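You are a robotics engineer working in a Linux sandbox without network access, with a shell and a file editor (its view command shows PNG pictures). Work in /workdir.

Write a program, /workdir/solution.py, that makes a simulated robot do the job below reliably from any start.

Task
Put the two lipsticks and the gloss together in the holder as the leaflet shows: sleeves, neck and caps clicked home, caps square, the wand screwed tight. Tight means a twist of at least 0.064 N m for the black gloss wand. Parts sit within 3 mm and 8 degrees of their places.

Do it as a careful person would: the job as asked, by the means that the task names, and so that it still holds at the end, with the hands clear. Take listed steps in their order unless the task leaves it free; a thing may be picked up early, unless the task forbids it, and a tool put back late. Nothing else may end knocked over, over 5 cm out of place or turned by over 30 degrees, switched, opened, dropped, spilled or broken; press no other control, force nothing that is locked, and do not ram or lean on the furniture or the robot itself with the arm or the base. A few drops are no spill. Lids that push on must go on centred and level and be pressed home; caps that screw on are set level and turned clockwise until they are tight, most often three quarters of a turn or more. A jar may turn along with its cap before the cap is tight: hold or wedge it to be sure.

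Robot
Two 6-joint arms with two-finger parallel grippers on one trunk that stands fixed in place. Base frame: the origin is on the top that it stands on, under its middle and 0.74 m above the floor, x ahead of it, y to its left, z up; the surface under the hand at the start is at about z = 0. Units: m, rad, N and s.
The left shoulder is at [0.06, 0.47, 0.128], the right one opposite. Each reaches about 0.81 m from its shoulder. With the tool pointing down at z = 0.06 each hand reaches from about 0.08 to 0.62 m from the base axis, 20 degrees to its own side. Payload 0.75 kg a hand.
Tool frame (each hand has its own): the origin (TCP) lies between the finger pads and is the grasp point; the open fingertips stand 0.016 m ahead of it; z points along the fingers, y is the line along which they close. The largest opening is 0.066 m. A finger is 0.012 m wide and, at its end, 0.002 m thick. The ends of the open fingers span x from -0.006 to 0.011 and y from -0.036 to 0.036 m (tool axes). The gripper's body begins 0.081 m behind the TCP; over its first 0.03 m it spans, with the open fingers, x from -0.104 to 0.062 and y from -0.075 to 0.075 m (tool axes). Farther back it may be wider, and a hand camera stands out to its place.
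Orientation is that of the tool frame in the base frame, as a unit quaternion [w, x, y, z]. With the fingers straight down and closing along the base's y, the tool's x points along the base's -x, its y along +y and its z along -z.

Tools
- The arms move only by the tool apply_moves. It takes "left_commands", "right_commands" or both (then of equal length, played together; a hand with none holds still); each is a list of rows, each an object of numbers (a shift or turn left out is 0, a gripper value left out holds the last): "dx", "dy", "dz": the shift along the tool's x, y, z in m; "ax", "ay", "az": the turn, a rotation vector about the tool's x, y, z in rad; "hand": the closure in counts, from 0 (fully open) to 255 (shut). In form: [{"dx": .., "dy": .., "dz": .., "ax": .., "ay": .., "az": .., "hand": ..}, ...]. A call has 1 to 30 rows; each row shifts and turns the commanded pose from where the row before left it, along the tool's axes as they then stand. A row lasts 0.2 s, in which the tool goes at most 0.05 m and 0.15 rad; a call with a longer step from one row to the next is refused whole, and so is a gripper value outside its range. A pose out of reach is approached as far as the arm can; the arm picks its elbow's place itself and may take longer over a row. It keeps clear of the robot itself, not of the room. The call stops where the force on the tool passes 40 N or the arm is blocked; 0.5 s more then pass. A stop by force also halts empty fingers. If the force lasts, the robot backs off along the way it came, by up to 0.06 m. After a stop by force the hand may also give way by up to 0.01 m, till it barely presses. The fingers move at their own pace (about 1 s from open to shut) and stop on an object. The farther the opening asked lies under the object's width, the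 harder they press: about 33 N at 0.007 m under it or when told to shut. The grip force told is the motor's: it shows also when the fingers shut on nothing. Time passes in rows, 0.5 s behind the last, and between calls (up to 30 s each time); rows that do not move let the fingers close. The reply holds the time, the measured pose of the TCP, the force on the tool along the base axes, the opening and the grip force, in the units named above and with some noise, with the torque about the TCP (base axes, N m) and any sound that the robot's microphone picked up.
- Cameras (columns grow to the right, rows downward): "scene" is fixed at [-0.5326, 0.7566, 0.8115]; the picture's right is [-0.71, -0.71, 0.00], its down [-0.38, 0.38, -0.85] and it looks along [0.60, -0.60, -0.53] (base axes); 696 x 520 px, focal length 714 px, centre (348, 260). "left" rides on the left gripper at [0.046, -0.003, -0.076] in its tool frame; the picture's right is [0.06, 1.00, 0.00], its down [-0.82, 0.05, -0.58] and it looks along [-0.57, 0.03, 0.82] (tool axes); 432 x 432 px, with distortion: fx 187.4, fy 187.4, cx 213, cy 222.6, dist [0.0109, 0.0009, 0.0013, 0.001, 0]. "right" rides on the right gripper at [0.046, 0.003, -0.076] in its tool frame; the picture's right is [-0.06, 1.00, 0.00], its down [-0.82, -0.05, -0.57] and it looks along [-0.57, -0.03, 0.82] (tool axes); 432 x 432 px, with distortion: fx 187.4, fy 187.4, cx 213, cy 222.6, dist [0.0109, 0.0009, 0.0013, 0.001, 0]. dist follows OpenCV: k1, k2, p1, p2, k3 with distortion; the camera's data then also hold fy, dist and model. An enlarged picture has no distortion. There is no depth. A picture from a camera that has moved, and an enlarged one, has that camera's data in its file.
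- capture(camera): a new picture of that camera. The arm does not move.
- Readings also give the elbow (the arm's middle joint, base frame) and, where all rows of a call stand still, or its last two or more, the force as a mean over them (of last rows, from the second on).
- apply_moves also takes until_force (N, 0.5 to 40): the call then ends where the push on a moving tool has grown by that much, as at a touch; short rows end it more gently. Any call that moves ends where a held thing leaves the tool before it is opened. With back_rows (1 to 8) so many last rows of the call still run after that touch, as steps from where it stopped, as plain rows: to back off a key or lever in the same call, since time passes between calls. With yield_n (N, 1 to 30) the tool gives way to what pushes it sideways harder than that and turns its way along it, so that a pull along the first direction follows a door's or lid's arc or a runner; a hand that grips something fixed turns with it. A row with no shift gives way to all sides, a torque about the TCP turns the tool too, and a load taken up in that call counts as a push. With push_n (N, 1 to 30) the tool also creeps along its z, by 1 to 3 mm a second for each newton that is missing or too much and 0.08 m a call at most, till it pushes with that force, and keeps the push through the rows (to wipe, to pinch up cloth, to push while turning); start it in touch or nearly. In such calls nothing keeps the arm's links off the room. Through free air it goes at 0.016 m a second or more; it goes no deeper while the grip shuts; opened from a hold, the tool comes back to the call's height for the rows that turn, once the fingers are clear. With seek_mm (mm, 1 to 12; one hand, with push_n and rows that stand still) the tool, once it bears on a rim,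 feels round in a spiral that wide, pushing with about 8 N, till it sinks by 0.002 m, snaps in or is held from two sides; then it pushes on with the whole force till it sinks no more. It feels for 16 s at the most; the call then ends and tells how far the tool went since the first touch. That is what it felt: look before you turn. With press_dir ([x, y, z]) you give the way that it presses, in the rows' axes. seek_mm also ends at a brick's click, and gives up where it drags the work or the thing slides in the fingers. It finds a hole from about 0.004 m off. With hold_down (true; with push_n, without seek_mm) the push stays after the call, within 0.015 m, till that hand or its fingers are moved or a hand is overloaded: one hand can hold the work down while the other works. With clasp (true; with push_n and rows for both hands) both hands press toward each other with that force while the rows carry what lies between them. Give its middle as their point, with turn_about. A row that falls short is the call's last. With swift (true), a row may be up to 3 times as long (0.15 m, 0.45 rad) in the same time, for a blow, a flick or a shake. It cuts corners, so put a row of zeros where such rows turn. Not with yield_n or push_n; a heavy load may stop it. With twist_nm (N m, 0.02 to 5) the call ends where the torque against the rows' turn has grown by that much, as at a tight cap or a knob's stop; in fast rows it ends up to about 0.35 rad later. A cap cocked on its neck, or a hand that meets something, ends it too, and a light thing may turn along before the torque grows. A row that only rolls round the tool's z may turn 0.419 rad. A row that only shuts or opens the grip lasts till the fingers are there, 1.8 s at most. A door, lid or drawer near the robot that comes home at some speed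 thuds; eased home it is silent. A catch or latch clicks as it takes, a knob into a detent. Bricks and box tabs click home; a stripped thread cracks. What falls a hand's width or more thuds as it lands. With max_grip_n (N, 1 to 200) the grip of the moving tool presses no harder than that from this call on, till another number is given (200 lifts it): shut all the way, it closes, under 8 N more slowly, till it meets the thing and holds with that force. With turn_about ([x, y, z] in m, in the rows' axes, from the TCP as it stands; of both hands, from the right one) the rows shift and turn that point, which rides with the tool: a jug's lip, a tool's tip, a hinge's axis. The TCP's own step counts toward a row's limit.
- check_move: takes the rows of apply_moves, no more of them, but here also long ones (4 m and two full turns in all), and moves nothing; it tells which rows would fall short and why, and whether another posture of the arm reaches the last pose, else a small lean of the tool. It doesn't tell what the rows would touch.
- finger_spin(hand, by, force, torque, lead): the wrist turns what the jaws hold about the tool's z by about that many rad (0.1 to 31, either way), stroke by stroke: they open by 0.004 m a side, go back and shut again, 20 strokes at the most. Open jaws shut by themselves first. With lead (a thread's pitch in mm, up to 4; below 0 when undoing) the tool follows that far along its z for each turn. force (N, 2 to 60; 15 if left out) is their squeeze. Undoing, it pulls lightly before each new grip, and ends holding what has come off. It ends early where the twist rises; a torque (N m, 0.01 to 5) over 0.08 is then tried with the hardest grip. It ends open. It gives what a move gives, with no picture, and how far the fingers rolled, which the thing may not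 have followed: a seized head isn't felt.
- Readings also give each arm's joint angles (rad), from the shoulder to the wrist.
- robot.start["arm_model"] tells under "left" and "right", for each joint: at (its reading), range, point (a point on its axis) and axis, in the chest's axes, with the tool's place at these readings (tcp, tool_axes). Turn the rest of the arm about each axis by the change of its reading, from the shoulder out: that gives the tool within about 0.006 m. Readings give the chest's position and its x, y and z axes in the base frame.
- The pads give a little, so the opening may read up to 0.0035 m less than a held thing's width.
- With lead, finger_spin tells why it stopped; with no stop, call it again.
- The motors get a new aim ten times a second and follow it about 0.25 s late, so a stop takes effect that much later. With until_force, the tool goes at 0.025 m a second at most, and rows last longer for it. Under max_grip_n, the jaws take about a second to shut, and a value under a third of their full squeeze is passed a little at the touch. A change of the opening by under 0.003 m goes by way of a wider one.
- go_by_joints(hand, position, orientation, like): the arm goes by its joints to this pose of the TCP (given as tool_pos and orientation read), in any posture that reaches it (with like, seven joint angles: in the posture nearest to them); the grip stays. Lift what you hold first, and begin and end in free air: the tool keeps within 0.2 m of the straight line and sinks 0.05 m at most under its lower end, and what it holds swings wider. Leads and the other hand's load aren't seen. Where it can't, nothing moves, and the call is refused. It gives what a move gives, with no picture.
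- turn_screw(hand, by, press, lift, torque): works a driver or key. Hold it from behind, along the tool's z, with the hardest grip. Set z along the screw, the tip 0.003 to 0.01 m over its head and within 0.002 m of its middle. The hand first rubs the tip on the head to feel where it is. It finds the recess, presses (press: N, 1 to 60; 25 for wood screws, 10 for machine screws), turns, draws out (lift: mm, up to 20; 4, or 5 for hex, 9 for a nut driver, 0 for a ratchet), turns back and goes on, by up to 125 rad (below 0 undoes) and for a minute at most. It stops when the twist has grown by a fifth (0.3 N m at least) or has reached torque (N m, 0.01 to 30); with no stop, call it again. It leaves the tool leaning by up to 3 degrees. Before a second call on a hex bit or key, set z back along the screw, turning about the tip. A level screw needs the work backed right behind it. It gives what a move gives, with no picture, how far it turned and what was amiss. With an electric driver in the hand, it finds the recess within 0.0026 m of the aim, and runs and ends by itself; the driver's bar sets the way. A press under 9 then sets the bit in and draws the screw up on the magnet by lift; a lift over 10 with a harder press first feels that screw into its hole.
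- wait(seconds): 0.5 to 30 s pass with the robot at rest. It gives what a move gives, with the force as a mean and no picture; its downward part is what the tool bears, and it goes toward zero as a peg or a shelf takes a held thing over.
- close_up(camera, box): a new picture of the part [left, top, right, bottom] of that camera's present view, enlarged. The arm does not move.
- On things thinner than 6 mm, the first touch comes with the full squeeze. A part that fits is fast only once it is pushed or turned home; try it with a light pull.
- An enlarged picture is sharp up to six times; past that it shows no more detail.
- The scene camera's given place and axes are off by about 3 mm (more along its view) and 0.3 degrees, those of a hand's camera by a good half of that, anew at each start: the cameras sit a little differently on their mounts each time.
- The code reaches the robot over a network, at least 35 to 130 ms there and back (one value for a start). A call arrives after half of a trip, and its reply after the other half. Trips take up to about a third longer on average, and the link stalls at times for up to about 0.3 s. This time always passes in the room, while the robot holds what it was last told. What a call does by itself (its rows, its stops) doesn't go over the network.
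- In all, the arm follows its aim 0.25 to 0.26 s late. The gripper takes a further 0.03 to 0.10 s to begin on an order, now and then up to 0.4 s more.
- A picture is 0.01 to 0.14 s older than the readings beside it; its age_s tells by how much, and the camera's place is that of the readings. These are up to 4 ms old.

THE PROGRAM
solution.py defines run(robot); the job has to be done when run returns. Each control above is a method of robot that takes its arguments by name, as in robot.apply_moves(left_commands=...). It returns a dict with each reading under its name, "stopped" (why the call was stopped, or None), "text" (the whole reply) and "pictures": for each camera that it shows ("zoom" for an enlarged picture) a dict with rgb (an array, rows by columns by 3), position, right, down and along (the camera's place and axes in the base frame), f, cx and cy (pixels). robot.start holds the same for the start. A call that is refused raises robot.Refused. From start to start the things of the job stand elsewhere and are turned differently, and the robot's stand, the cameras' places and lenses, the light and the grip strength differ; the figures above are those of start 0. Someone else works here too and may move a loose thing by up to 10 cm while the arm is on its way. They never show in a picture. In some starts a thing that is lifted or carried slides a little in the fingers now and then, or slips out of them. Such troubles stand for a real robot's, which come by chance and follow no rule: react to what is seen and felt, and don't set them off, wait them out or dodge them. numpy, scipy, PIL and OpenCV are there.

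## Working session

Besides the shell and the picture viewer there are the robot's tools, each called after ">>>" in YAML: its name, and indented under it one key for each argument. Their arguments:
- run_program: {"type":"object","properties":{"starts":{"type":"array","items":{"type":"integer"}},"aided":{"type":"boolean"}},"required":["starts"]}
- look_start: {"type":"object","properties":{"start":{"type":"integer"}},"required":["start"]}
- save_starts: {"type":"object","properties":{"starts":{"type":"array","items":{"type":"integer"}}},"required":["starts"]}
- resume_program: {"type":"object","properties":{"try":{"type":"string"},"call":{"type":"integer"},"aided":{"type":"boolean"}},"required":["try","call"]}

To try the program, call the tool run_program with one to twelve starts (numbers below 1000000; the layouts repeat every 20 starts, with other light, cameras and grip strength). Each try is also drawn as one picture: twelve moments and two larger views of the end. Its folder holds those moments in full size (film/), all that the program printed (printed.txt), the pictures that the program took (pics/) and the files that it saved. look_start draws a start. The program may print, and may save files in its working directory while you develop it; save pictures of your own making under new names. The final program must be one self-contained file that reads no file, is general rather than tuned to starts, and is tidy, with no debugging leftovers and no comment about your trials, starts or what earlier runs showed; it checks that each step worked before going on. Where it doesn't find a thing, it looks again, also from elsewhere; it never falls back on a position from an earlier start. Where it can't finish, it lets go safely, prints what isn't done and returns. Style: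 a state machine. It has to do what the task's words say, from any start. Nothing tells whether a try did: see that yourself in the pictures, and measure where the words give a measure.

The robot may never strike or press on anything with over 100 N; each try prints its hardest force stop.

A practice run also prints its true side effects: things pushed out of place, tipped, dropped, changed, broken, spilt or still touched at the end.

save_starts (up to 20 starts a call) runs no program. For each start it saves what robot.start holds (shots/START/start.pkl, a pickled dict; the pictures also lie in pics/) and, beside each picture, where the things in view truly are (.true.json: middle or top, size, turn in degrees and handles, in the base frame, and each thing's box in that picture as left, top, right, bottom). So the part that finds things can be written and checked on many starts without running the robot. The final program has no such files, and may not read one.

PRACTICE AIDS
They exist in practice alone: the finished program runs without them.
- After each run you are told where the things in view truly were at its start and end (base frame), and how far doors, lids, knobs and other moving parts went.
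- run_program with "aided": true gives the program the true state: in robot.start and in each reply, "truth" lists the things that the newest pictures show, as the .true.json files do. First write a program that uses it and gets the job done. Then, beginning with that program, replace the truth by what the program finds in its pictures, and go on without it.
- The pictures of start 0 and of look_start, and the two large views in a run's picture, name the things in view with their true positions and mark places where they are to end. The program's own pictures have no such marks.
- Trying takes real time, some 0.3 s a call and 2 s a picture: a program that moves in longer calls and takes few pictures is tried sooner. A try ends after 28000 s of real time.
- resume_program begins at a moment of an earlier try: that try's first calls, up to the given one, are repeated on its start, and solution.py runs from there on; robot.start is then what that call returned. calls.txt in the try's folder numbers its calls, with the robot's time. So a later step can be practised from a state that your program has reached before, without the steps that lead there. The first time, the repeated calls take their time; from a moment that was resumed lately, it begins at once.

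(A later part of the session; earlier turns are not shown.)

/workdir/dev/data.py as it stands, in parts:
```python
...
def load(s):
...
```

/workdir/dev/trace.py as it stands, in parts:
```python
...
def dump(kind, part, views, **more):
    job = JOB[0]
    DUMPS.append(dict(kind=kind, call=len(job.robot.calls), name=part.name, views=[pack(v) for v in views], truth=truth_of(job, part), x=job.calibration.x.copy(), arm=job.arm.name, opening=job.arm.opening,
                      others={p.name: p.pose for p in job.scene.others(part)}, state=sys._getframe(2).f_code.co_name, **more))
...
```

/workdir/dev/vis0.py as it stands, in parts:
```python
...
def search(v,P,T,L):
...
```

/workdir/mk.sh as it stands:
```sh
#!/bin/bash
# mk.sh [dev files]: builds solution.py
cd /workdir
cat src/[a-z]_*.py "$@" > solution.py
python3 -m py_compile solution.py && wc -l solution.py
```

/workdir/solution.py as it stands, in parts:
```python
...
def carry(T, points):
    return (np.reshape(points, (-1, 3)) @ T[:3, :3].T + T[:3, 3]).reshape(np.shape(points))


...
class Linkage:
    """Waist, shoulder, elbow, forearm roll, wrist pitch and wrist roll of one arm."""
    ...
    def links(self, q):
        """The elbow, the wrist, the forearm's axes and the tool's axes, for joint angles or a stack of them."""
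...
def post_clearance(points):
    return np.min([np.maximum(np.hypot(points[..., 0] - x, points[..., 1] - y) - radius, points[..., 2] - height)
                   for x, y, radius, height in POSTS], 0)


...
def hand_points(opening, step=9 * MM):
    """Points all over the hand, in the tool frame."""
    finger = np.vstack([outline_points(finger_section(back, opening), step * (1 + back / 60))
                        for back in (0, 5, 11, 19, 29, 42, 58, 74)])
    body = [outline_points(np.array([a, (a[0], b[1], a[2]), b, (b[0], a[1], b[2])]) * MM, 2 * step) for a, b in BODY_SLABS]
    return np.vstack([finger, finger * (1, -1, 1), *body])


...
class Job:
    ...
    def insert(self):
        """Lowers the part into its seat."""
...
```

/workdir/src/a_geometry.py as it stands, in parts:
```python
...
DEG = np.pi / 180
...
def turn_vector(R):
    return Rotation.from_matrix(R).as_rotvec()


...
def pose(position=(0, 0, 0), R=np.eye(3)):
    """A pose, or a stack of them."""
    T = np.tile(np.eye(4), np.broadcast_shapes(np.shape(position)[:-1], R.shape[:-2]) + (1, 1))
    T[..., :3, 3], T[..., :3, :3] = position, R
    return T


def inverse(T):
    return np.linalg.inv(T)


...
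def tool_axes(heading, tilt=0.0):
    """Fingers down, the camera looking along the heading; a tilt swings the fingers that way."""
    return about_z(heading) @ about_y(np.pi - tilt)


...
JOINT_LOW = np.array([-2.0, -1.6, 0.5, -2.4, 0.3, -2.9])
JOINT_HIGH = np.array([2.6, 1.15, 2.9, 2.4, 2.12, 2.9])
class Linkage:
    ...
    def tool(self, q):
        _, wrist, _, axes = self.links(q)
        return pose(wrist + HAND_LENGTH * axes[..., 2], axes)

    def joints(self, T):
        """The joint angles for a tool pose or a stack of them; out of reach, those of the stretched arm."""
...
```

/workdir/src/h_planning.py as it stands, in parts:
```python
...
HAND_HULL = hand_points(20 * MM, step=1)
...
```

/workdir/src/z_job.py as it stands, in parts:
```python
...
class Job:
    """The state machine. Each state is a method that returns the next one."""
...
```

```bash
cd /workdir; cat > dev/ex26.py <<'E'

import pickle
def run(robot):
    job = Job(robot); arm = job.arms[0]; rng = np.random.default_rng(1); out = []
    def rows(qs):
        poses = arm.linkage.tool(np.array([arm.q, *qs])); steps = inverse(poses[:-1]) @ poses[1:]
        steps = np.c_[steps[:, :3, 3], turn_vector(steps[:, :3, :3])]
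        return [dict(zip(("dx", "dy", "dz", "ax", "ay", "az"), s)) for s in steps.tolist()]
    n = 0
    while n < 260:
        kind = n % 3 == 0
        if kind: p = np.array([rng.uniform(0.05, 0.22), rng.uniform(-0.15, 0.15), rng.uniform(0.01, 0.1)])
        else:
            a = rng.uniform(-0.3, 1.9); r = rng.uniform(0.13, 0.27); p = np.array([0.06 + r * np.cos(a), -0.47 + r * np.sin(a), rng.uniform(0.01, 0.1)])
        T = pose(p, tool_axes(rng.uniform(-np.pi, np.pi), rng.uniform(-50, 60) * DEG)); q = arm.linkage.joints(T)
        if (q < JOINT_LOW + 0.05).any() or (q > JOINT_HIGH - 0.02).any() or (T[2, :3] @ HAND_HULL.T).min() + T[2, 3] < 0.003: continue
        if kind and q[0] < 1.45 or not kind and q[2] < 2.5: continue
        q0 = q.copy()
        if kind: q0[0] = 1.25
        else: q0[2] = 2.3
        qs = [*np.linspace(arm.q, q0, 9)[1:], *np.linspace(q0, q, 23)[1:]]
        try: r = robot.check_move(right_commands=rows(qs))["text"]
        except robot.Refused as e: r = "REFUSED " + str(e)
        out.append((kind, np.array(qs), r)); n += 1
    pickle.dump(out, open("checks.pkl", "wb"))
    for o in out[:5]: print(o[2][:400])
E
./mk.sh dev/ex26.py
```

```text
2081 solution.py
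```

>>> run_program:
  starts: [301]
  aided: true

```text
start 301: the program ran to its end; ended at 20 s after 260 calls; force stops 0; side effects: none; picture: runs/039_start301/film.png
truly, at the start (base frame, m): garnet lipstick case middle [0.384, -0.122, 0.02], turned 41.0 degrees; garnet lipstick bullet middle [0.398, 0.02, 0.026], turned 17.0 degrees; petal lipstick case middle [0.367, -0.074, 0.02], turned 85.0 degrees; petal lipstick bullet middle [0.131, -0.061, 0.018], turned 179.0 degrees; coral gloss tube middle [0.131, -0.28, 0.01], turned 12.0 degrees; gold twist sleeve middle [0.242, 0.225, 0.024], turned -130.0 degrees; garnet lipstick cap middle [0.439, 0.064, 0.026], turned 46.0 degrees; silver twist sleeve middle [0.145, -0.123, 0.008], turned -90.0 degrees; petal lipstick cap middle [0.221, 0.018, 0.034], turned -160.0 degrees; white wiper neck middle [0.321, -0.368, 0.011], turned 6.0 degrees; black gloss wand middle [0.38, -0.275, 0.06], turned 90.0 degrees; steel lipstick holder middle [0.29, -0.06, 0.019], turned -90.0 degrees; green work board middle [0.3, -0.06, 0.035], turned -90.0 degrees; lip set leaflet middle [0.565, -0.06, 0.133], turned -90.0 degrees; white wash cloth middle [0.255, -0.492, 0.019]
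truly, at the end (base frame, m): garnet lipstick case middle [0.384, -0.122, 0.02], turned 41.0 degrees; garnet lipstick bullet middle [0.398, 0.02, 0.026], turned 17.0 degrees; petal lipstick case middle [0.367, -0.074, 0.02], turned 85.0 degrees; petal lipstick bullet middle [0.131, -0.061, 0.018], turned 179.0 degrees; coral gloss tube middle [0.131, -0.28, 0.01], turned 12.0 degrees; gold twist sleeve middle [0.242, 0.225, 0.024], turned -130.0 degrees; garnet lipstick cap middle [0.439, 0.064, 0.026], turned 46.0 degrees; silver twist sleeve middle [0.145, -0.123, 0.008], turned -90.0 degrees; petal lipstick cap middle [0.221, 0.018, 0.034], turned -160.0 degrees; white wiper neck middle [0.321, -0.368, 0.011], turned 6.0 degrees; black gloss wand middle [0.38, -0.275, 0.06], turned 90.0 degrees; steel lipstick holder middle [0.29, -0.06, 0.019], turned -90.0 degrees; green work board middle [0.3, -0.06, 0.035], turned -90.0 degrees; lip set leaflet middle [0.565, -0.06, 0.133], turned -90.0 degrees; white wash cloth middle [0.255, -0.492, 0.019]
right hand would fall short: row 5, 6, 7, 8, 9, 10, 11, 12, 13, 14, 15, 16, 17, 18, 19, 20, 21, 22, 23, 24, 25, 26, 27, 28, 29, 30 (row 5: the arm would meet the other arm; short by 0.01 m and 0.035 rad; another posture of the arm reaches the last pose)
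right hand would fall short: row 26, 27, 28, 29, 30 (row 26: the arm would meet the robot's body; short by 0.008 m and 0.017 rad; no clear posture reaches the last pose from here)
every row is in reach
every row is in reach
right hand would fall short: row 29, 30 (row 29: the arm would meet the robot's body; short by 0.01 m and 0.017 rad; no clear posture reaches the last pose from here; it does with the tool turned by [-0.175, 0.175, -0.07] rad about the base axes)
```

```bash
cd /workdir; cat > dev/t25.py <<'E'
import sys,pickle,re; sys.path.insert(0,'/workdir')
from solution import *
np.set_printoptions(precision=2,suppress=True,linewidth=200)
out=pickle.load(open('runs/039_start301/checks.pkl','rb'))
L=Linkage((0.06,-0.47,0.128))
from collections import Counter
C=Counter(); bad=[]; good=[]
for kind,qs,r in out:
    m=re.search(r"\(row (\d+): ([^;]*);",r)
    C[kind,m[2] if m else r[:30]]+=1
    if m and "body" in m[2] and int(m[1])>9: bad.append((kind,qs[int(m[1])-1],qs[int(m[1])-2]))
    elif not m: good.append((kind,qs[-1]))
print(C)
def mast(q):
    e,w,_,_=L.links(q); s=np.linspace(0,1,30)[:,None]; p=e+s*(w-e); d=np.hypot(p[:,0],p[:,1]); return d.min(),p[d.argmin(),2]
def hand(q):
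    T=L.tool(q); P=carry(T,hand_points(0.066)); d=np.hypot(P[:,0]-0.06,P[:,1]+0.47); P2=carry(T,hand_points(0.066)); k=post_clearance(P).argmin()
    return d.min(),P[d.argmin(),2],post_clearance(P).min(),*hand_points(0.066)[k]
for kind in (True,False):
    print('kind',kind)
    for k,q,p in bad:
        if k==kind: print(' bad',q,np.array(mast(q))*1000 if kind else '',np.array(hand(q))*1000)
    g=[(mast(q)[0] if kind else hand(q)[2],q) for k,q in good if k==kind]; g.sort(key=lambda x:x[0])
    for v,q in g[:10]: print(' good',q,np.array(mast(q))*1000 if kind else '',np.array(hand(q))*1000)
    if not kind:
        for v,q in sorted(g,key=lambda x:-x[1][2])[:10]: print(' good q3',q,np.array(hand(q))*1000)
E
python3 dev/t25.py | cut -c1-170
```

```text
Counter({(False, 'every row is in reach'): 103, (False, "the arm would meet the robot's body"): 70, (True, 'every row is in reach'): 41, (True, 'the arm would meet the ot
kind True
 bad [ 1.53  0.38  1.67 -0.    1.09  0.51] [ 86.11 247.68] [368.06 158.72 -20.17  20.1   58.   -42.  ]
 bad [ 1.52  0.41  1.53  0.05  1.03 -0.3 ] [ 84.89 268.41] [403.59 170.48 -22.38 -14.25  75.   -68.  ]
 bad [ 1.55  0.31  1.82  0.01  1.03 -2.69] [ 95.87 237.18] [289.92 150.09 -16.2   20.1  -58.   -42.  ]
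 bad [ 1.57  0.51  1.66 -0.21  1.47 -0.35] [ 65.07 193.55] [ 325.9    11.3   -30.06 -112.     24.   -110.  ]
 bad [ 1.59  0.62  1.45 -0.56  1.62 -0.74] [ 49.95 203.24] [ 357.07  122.03  -31.78 -100.67   24.   -136.67]
 bad [ 1.58  0.22  1.89 -0.13  0.64  0.28] [104.43 253.16] [340.46 259.39 -27.41   1.28  48.01 -13.  ]
 bad [ 1.73  0.39  1.87 -1.13  0.76  1.85] [ 75.75 192.24] [353.61 182.85 -31.08  33.    58.33 -68.  ]
 bad [ 1.62  0.26  1.99 -0.61  0.59  1.2 ] [111.16 211.8 ] [318.25 214.38 -22.37  17.25  75.   -68.  ]
 bad [ 1.55  0.35  1.65 -0.01  1.13  0.78] [ 79.7  264.25] [357.63 159.14 -21.76  14.3   48.01 -13.  ]
 bad [ 1.66  0.29  1.82 -0.6   0.77 -1.88] [ 75.79 243.96] [346.47 152.97 -16.24 -30.   -75.   -95.  ]
 bad [ 1.65  0.18  2.08 -0.34  0.61  0.84] [131.76 220.  ] [295.24 227.96 -13.13 -22.18  58.   -42.  ]
 bad [ 1.71  0.42  1.77 -0.6   1.61 -0.65] [ 54.39 204.19] [ 285.21  143.59  -23.35 -100.67  -24.   -136.67]
 good [ 1.65  0.62  1.37 -0.72  1.27  1.87] [ 21.93 226.6 ] [ 422.72  111.82  -16.32   16.    -32.   -220.  ]
 good [ 1.65  0.62  1.57 -1.34  0.67  1.84] [ 25.21 162.52] [ 419.34  147.84  -13.89    0.     32.   -220.  ]
 good [ 1.63  0.51  1.31 -0.22  1.45  2.16] [ 31.56 288.92] [ 393.04  163.94  -22.12   16.    -32.   -220.  ]
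 good [ 1.6   0.71  1.22 -0.53  1.66  2.3 ] [ 48.32 228.99] [ 399.12  127.91   -2.05   62.    -22.   -111.  ]
 good [ 1.59  0.58  1.57 -0.78  0.42  1.08] [ 52.16 181.43] [ 417.34  175.14  -11.62   62.     22.   -111.  ]
 good [ 1.57  0.66  1.15 -0.3   1.88  2.63] [ 59.31 268.32] [385.49 230.43  -7.36  33.   -75.   -95.  ]
 good [ 1.56  0.52  1.36 -0.52  1.11 -1.78] [ 66.13 275.32] [ 430.56  162.99  -15.82  -95.     -8.   -150.  ]
 good [ 1.55  0.52  1.58 -0.36  1.78  2.71] [ 70.39 207.  ] [ 307.58   60.16    0.96   32.    -32.   -220.  ]
 good [1.58 0.33 1.66 0.03 1.13 2.22] [ 71.75 270.18] [349.09 177.17 -16.34  62.    -7.33 -84.  ]
 good [ 1.59  0.29  1.69 -0.46  0.95  1.22] [ 73.37 276.17] [367.92 167.35   3.83  33.    75.   -95.  ]
kind False
 bad [-0.74 -0.47  2.71  0.63  1.31 -2.45]  [ 60.85 169.45 -11.15 -30.    75.   -95.  ]
 bad [ 1.7  -0.49  2.72 -0.45  0.98 -1.21]  [ 74.61 126.7    2.61 -30.    75.   -95.  ]
 bad [ 1.29 -0.46  2.63 -0.49  1.21  2.28]  [ 79.08 171.76   7.08 -30.   -75.   -95.  ]
 bad [ 0.71 -0.42  2.75 -0.55  0.53 -1.96]  [  91.92  134.68   19.92  -95.     24.   -150.  ]
 bad [-0.36 -0.37  2.67  0.5   1.03 -2.33]  [ 84.92 141.46  12.92 -30.    75.   -95.  ]
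 bad [ 0.14 -0.47  2.71  0.35  0.89  1.26]  [ 83.62 126.24  11.62 -14.25 -75.   -95.  ]
 bad [ 0.58 -0.74  2.81  0.17  0.6   2.8 ]  [  42.19  157.27  -29.81  -95.    -24.   -150.  ]
 bad [ 1.93 -0.34  2.75 -0.74  0.85 -0.95]  [ 91.34  96.75  19.34 -30.    75.   -95.  ]
 bad [ 0.15 -0.66  2.61 -0.24  1.23 -1.36]  [ 65.63 159.82  -6.37 -14.25  75.   -68.  ]
 bad [-0.47 -0.9   2.84  0.74  1.35 -1.91]  [ 37.28 151.16 -34.72  33.    75.   -95.  ]
 bad [ 2.53 -0.21  2.56 -0.53  1.31 -0.58]  [ 89.05 140.76  17.05  33.    75.   -68.  ]
 bad [ 1.09  0.03  2.49 -0.32  1.26 -0.27]  [106.93  19.32   6.22   3.6   35.25  16.  ]
 bad [ 0.83 -0.96  2.83 -0.44  1.12 -1.83]  [ 37.   264.94 -27.32 -88.5   24.   -94.75]
 bad [-0.44 -0.5   2.53  0.15  1.31  0.55]  [ 87.69 166.26  15.69  33.   -75.   -68.  ]
 bad [ 0.52 -0.23  2.51  0.45  1.46 -2.64]  [ 85.97 157.9   13.97 -30.    75.   -68.  ]
 bad [-0.33 -0.13  2.5   0.46  1.45  0.44]  [ 92.52 147.93  20.52  33.   -75.   -68.  ]
 bad [-0.58 -0.42  2.61  0.3   1.13  0.82]  [ 78.95 136.     6.95  33.   -75.   -68.  ]
 bad [ 2.41 -0.46  2.68 -0.54  0.97  1.94]  [ 89.51 130.21  17.51  33.   -75.   -95.  ]
 bad [ 0.2  -0.59  2.75 -0.25  0.84 -2.04]  [ 81.55 134.38   9.55 -30.    75.   -95.  ]
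 bad [ 1.17 -1.06  2.81  0.39  1.05  2.19]  [  14.75  274.25  -47.64 -103.    -24.    -93.  ]
 bad [ 1.46 -0.68  2.81 -0.44  0.79  1.26]  [  64.62  244.06    4.32   32.    -32.   -170.  ]
 bad [ 1.33 -0.11  2.49 -0.42  1.37  2.73]  [101.49 132.66  29.49 -30.   -75.   -68.  ]
 bad [-1.23 -0.59  2.82  0.79  1.13 -2.16]  [ 55.52 122.48 -16.48  33.    75.   -95.  ]
 bad [ 0.98 -0.57  2.65  0.24  1.11  1.17]  [ 72.7  166.61   0.7   17.25 -75.   -95.  ]
 bad [ 0.49 -0.41  2.77 -0.8   0.95 -1.04]  [ 80.57 109.9    8.57 -30.    75.   -95.  ]
 bad [ 2.46 -0.63  2.78 -0.91  1.1  -1.13]  [ 79.72 141.67   7.72 -30.    75.   -95.  ]
 bad [ 1.14 -0.12  2.74 -1.05  0.95 -0.64]  [105.32  76.9   33.32 -30.    75.   -95.  ]
 bad [ 0.27 -0.67  2.66 -0.3   1.18 -1.34]  [ 61.16 171.4  -10.84 -14.25  75.   -95.  ]
 bad [ 0.56 -0.55  2.81 -0.26  0.7  -2.25]  [  58.3   108.79  -13.7  -112.     24.   -110.  ]
 bad [ 0.87 -0.69  2.62 -0.01  1.18  1.77]  [ 61.07 184.67 -10.93 -30.   -75.   -95.  ]
 bad [ 0.92 -0.48  2.7   0.26  0.86 -1.71]  [ 85.64 125.79  13.64  33.    75.   -95.  ]
 bad [ 0.97 -0.56  2.64  0.04  1.09 -2.48]  [  73.02  181.72    1.02 -112.     24.   -110.  ]
 bad [ 0.29 -0.54  2.75  0.03  0.82  2.59]  [  51.95  134.43  -20.05 -112.    -24.   -110.  ]
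 bad [ 0.41 -0.53  2.58  0.38  1.33  0.82]  [ 65.62 168.49  -6.38  33.   -75.   -68.  ]
 bad [ 1.26 -0.54  2.7   0.44  0.98  1.21]  [ 79.96 140.41   7.96 -14.25 -75.   -95.  ]
 bad [ 1.01 -0.4   2.68  0.55  1.12 -2.23]  [ 80.09 109.12   8.09  17.25  75.   -68.  ]
 bad [ 1.62 -0.46  2.77 -0.77  1.   -1.06]  [ 74.2  117.45   2.2  -30.    75.   -95.  ]
 bad [-0.46 -0.22  2.57  0.36  1.14  0.49]  [ 94.78 114.93  18.79   3.6  -35.25  16.  ]
 bad [ 0.54 -0.11  2.67  0.77  0.93  0.73]  [109.09  56.99  30.2  -22.18 -58.   -42.  ]
 bad [ 0.68 -0.35  2.63 -0.51  1.24 -0.64]  [ 75.71 138.79   3.71  33.    75.   -68.  ]
 bad [-0.19 -0.28  2.68  0.68  1.1   0.7 ]  [ 89.94 134.12  17.94  17.25 -75.   -95.  ]
 bad [ 0.18 -0.44  2.64 -0.15  1.05  2.41]  [ 82.66 123.02  10.66 -30.   -75.   -68.  ]
 bad [ 0.04 -0.66  2.73  0.4   0.98 -1.54]  [ 63.3  144.39  -8.7   33.    75.   -95.  ]
 bad [ 0.6  -0.29  2.78 -0.84  0.86  2.28]  [ 86.29  86.58  14.29  33.   -75.   -95.  ]
 bad [-0.15 -0.67  2.64  0.1   1.15  1.58]  [ 63.18 176.11  -8.82 -14.25 -75.   -95.  ]
 bad [ 1.55 -0.54  2.66 -0.1   1.04  1.9 ]  [ 73.19 156.86   1.19 -30.   -75.   -95.  ]
 bad [ 1.55 -0.24  2.72 -0.73  0.98 -0.76]  [ 91.88 101.95  19.88 -14.25  75.   -95.  ]
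 bad [ 0.18 -0.08  2.51  0.44  1.28 -2.67]  [102.8  120.42  20.8    8.5   35.25  16.  ]
 bad [ 0.83 -0.11  2.65  0.67  1.2   0.53]  [ 88.16 115.25  16.16  33.   -75.   -68.  ]
 bad [ 0.51 -0.34  2.71  0.19  0.43  2.76]  [  87.76   91.98   15.76 -112.    -24.   -110.  ]
 bad [ 1.62 -0.61  2.56  0.17  1.26 -2.19]  [ 67.15 169.22  -4.85 -30.    75.   -68.  ]
 bad [-0.36 -0.34  2.59  0.4   1.25 -2.48]  [ 79.07 139.63   7.07 -30.    75.   -68.  ]
 bad [ 0.83 -0.32  2.68  0.62  1.18  0.63]  [ 77.1  148.83   5.1   33.   -75.   -95.  ]
 bad [ 0.72  0.    2.53 -0.42  1.17 -0.38]  [104.98  95.07  13.51  10.7   40.09   5.  ]
 bad [ 1.49 -0.58  2.84 -0.41  0.65 -2.04]  [  62.42  140.52   -9.58  -95.     24.   -150.  ]
 bad [ 1.48 -0.77  2.82  0.35  0.84  2.13]  [  49.79  163.88  -22.21  -95.    -24.   -150.  ]
 bad [ 0.18 -0.41  2.68  0.54  1.   -2.01]  [ 87.1  124.76  15.1   33.    75.   -95.  ]
 bad [ 0.82 -0.72  2.88  0.93  1.2   1.11]  [ 61.79 134.92 -10.21 -30.   -75.   -95.  ]
 bad [-0.61 -0.14  2.69  0.78  1.25 -2.67]  [ 83.2 137.3  11.2 -30.   75.  -95. ]
 bad [-1.39 -0.48  2.78  0.78  1.33  0.7 ]  [ 54.64 135.91 -17.36 -14.25 -75.   -95.  ]
 bad [ 2.37 -0.98  2.81 -0.41  1.02 -2.13]  [  26.24  271.57  -39.73 -103.     24.    -93.  ]
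 bad [-0.69 -0.23  2.57  0.45  1.25  0.57]  [ 86.09 131.68  14.09  33.   -75.   -68.  ]
 bad [ 0.61 -0.6   2.74  0.46  0.99 -1.9 ]  [ 67.96 132.15  -4.04  33.    75.   -95.  ]
 bad [ 1.39 -0.95  2.8   0.29  1.06  2.2 ]  [  30.93  274.92  -37.37 -103.    -24.    -93.  ]
 bad [ 1.73 -0.31  2.68 -0.27  0.84 -1.1 ]  [ 91.69 119.42  18.    12.3   43.61  -3.  ]
 bad [ 0.23 -0.42  2.69 -0.06  0.9   2.62]  [  69.24  148.53   -2.76 -112.    -24.   -110.  ]
 bad [-0.49 -0.39  2.62  0.5   1.31 -2.43]  [ 71.16 151.17  -0.84 -30.    75.   -68.  ]
 bad [ 1.05 -0.62  2.66  0.    1.05 -1.84]  [ 67.95 163.68  -4.05 -30.    75.   -95.  ]
 bad [ 1.37 -0.42  2.78  0.76  0.39  1.95]  [  85.59  120.72   13.59  -95.    -24.   -150.  ]
 bad [ 1.2  -0.45  2.67 -0.38  0.96  1.79]  [ 86.07 132.89  14.07  33.   -75.   -95.  ]
 good [ 2.07 -0.73  2.75 -0.19  0.97 -2.27]  [  56.26  191.28  -15.73 -100.67   24.   -136.67]
 good [ 1.51 -0.54  2.63 -0.    1.05 -2.65]  [  56.32  176.78  -15.68 -112.     24.   -110.  ]
 good [ 1.08 -0.76  2.64 -0.01  1.2   0.2 ]  [ 62.48 202.61  -7.95  62.   -22.   -84.  ]
 good [ 0.03 -0.7   2.82 -0.55  0.36 -2.41]  [  66.15  232.79   -5.55  -95.     24.   -150.  ]
 good [ 0.71 -0.68  2.84 -0.1   0.72  0.31]  [  66.97  242.06   -4.63   62.    -22.   -111.  ]
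 good [ 1.42 -0.78  2.86  0.27  0.66 -0.57]  [  48.27  241.09   -2.23   62.     22.   -111.  ]
 good [ 0.61 -0.58  2.74 -0.48  0.93  1.58]  [ 70.27 135.1   -1.73  33.   -75.   -95.  ]
 good [ 1.32 -0.7   2.69 -0.14  1.05  0.88]  [ 73.65 166.29   1.65  33.   -75.   -95.  ]
 good [ 0.9  -0.69  2.73 -0.6   0.82 -1.9 ]  [  75.46  262.58    3.92  -95.     24.   -150.  ]
 good [ 1.92 -0.29  2.67 -0.69  1.36  2.5 ]  [ 76.05 126.11   4.05   1.5  -75.   -68.  ]
 good q3 [ 1.42 -0.78  2.86  0.27  0.66 -0.57] [  48.27  241.09   -2.23   62.     22.   -111.  ]
 good q3 [ 0.38 -0.06  2.84  1.69  0.86 -2.7 ] [ 105.13  136.03   33.13   32.     32.   -220.  ]
 good q3 [ 0.71 -0.68  2.84 -0.1   0.72  0.31] [  66.97  242.06   -4.63   62.    -22.   -111.  ]
 good q3 [-0.87 -0.3   2.84  1.23  1.16 -2.47] [ 93.72 103.86  21.72  33.    75.   -95.  ]
 good q3 [ 0.03 -0.7   2.82 -0.55  0.36 -2.41] [  66.15  232.79   -5.55  -95.     24.   -150.  ]
 good q3 [ 0.38 -0.6   2.82 -0.82  0.52  1.28] [  69.06  224.77   23.74   32.    -32.   -170.  ]
 good q3 [ 0.34 -0.51  2.82  0.89  0.59 -1.55] [  78.47  215.66   15.66   32.     32.   -220.  ]
 good q3 [ 0.16 -0.39  2.82  1.    0.75  1.13] [  98.23  197.99   26.23  -32.    -32.   -220.  ]
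 good q3 [-0.02 -0.76  2.8  -0.16  0.59  0.28] [  64.93  252.54   17.93   32.    -16.   -170.  ]
 good q3 [ 2.39 -0.32  2.78 -1.32  0.97  2.31] [ 114.57  182.84   42.57   32.    -32.   -220.  ]
```

```bash
cd /workdir; cat > dev/strokes.py <<'E'
import pickle,sys,glob
import numpy as np
for p in sys.argv[1:]:
  for f in sorted(glob.glob(f'runs/{p}*/calls.pkl')):
    d=pickle.load(open(f,'rb')); out=[]; last=None
    for i,(n,kw,r) in enumerate(d['calls']):
        if isinstance(r,str): continue
        T={t['name']:t for t in r.get('truth') or []}
        w,nk=T.get('black gloss wand'),T.get('white wiper neck')
        side='left' if 'left_commands' in kw else 'right'
        rows=kw.get(side+'_commands',[])
        if n=='apply_moves' and set(rows[-1])=={'az'} and rows[-1]['az']>0 and w and last:
            out.append("%d/%s t%d w%.1f g%.0f"%((last[0]['yaw']-w['yaw'])%360, (int((last[1]['yaw']-nk['yaw']+20)%360-20) if nk and last[1] else '?'), w['tilt'], r[side+'_width']*1e3, r[side+'_grip_force']))
        if w: last=(w,nk)
    print(f.split('/')[1],' | '.join(out[:2]+['..']+out[8:]))
E
python3 dev/strokes.py 037 038
```

```text
037_start251 68/3 t1 w17.7 g12 | 68/1 t1 w17.6 g16 | .. | 68/1 t1 w17.6 g12 | 68/1 t0 w17.6 g16 | 64/17 t0 w17.9 g16 | 38/37 t0 w17.8 g16 | 5/5 t0 w17.7 g13 | 35/34 t1 w17.5 g13
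037_start253 69/2 t1 w17.9 g15 | 68/0 t0 w17.8 g16 | .. | 69/1 t0 w17.5 g12 | 69/1 t0 w17.7 g16 | 62/21 t0 w17.6 g15 | 45/45 t1 w17.9 g16 | 4/4 t0 w17.8 g16 | 41/40 t0 w17.6 g13
037_start262 67/2 t0 w17.9 g13 | 68/0 t0 w17.9 g16 | .. | 68/0 t0 w17.8 g13 | 68/0 t0 w17.8 g16 | 64/20 t0 w17.7 g16 | 37/36 t0 w17.8 g13 | 8/9 t0 w17.5 g16 | 41/42 t0 w17.7 g16
037_start268 68/2 t0 w17.9 g13 | 68/0 t0 w18.0 g13 | .. | 68/0 t0 w18.0 g13 | 68/0 t1 w17.9 g16 | 65/21 t0 w18.0 g14 | 35/35 t0 w17.7 g14 | 8/7 t0 w17.5 g15 | 34/34 t1 w17.7 g14
037_start269 68/2 t1 w17.8 g13 | 68/1 t0 w17.9 g16 | .. | 67/0 t0 w17.9 g16 | 68/1 t0 w17.6 g16 | 64/20 t0 w17.6 g16 | 38/38 t1 w17.7 g14 | 6/6 t1 w17.3 g15 | 35/35 t2 w17.4 g14
037_start270 68/1 t1 w17.8 g16 | 68/1 t1 w17.6 g16 | .. | 69/0 t1 w17.6 g16 | 69/2 t1 w17.7 g16 | 65/20 t1 w18.2 g17 | 21/21 t5 w13.7 g16 | 4/5 t0 w17.9 g13 | 36/36 t1 w17.5 g13
038_start300 68/2 t1 w18.2 g13 | 68/1 t0 w17.7 g12 | .. | 68/0 t0 w17.9 g14 | 68/0 t0 w17.3 g16 | 62/18 t1 w17.5 g15 | 35/35 t2 w17.4 g15 | 38/38 t0 w17.5 g16 | 42/42 t1 w17.6 g16
038_start301 69/3 t0 w18.0 g13 | 68/1 t0 w17.9 g16 | .. | 69/0 t1 w17.9 g13 | 69/0 t1 w17.9 g16 | 65/21 t1 w17.8 g13 | 38/38 t1 w17.5 g12 | 1/2 t1 w17.5 g16 | 33/33 t2 w17.1 g15
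038_start306 68/2 t0 w17.6 g12 | 68/1 t1 w17.5 g13 | .. | 68/1 t0 w17.8 g13 | 68/0 t0 w17.4 g16 | 60/18 t1 w17.8 g16 | 40/40 t0 w17.8 g13 | 6/7 t1 w17.9 g12 | 40/40 t0 w17.5 g12
038_start307 68/3 t1 w17.9 g12 | 68/2 t0 w17.9 g16 | .. | 68/0 t1 w17.8 g16 | 68/1 t1 w18.0 g13 | 64/19 t1 w17.8 g13 | 39/38 t0 w17.6 g15 | 1/2 t0 w17.6 g16 | 36/36 t0 w18.0 g16
038_start312 68/2 t1 w17.9 g13 | 68/1 t0 w17.8 g16 | .. | 68/0 t0 w17.8 g16 | 68/0 t0 w18.0 g12 | 64/21 t1 w17.6 g13 | 19/19 t8 w0.0 g2 | 68/68 t0 w17.9 g13 | 69/69 t0 w17.6 g12 | 68/68 t1 w18.1 g13 | 69/68 t1 w17.8 g16
038_start316 68/2 t1 w17.6 g13 | 68/1 t1 w17.5 g13 | .. | 68/1 t1 w17.3 g13 | 67/1 t1 w17.9 g14 | 61/17 t1 w17.9 g14 | 34/34 t1 w17.8 g13 | 3/5 t1 w18.0 g15 | 38/37 t0 w17.6 g13
```

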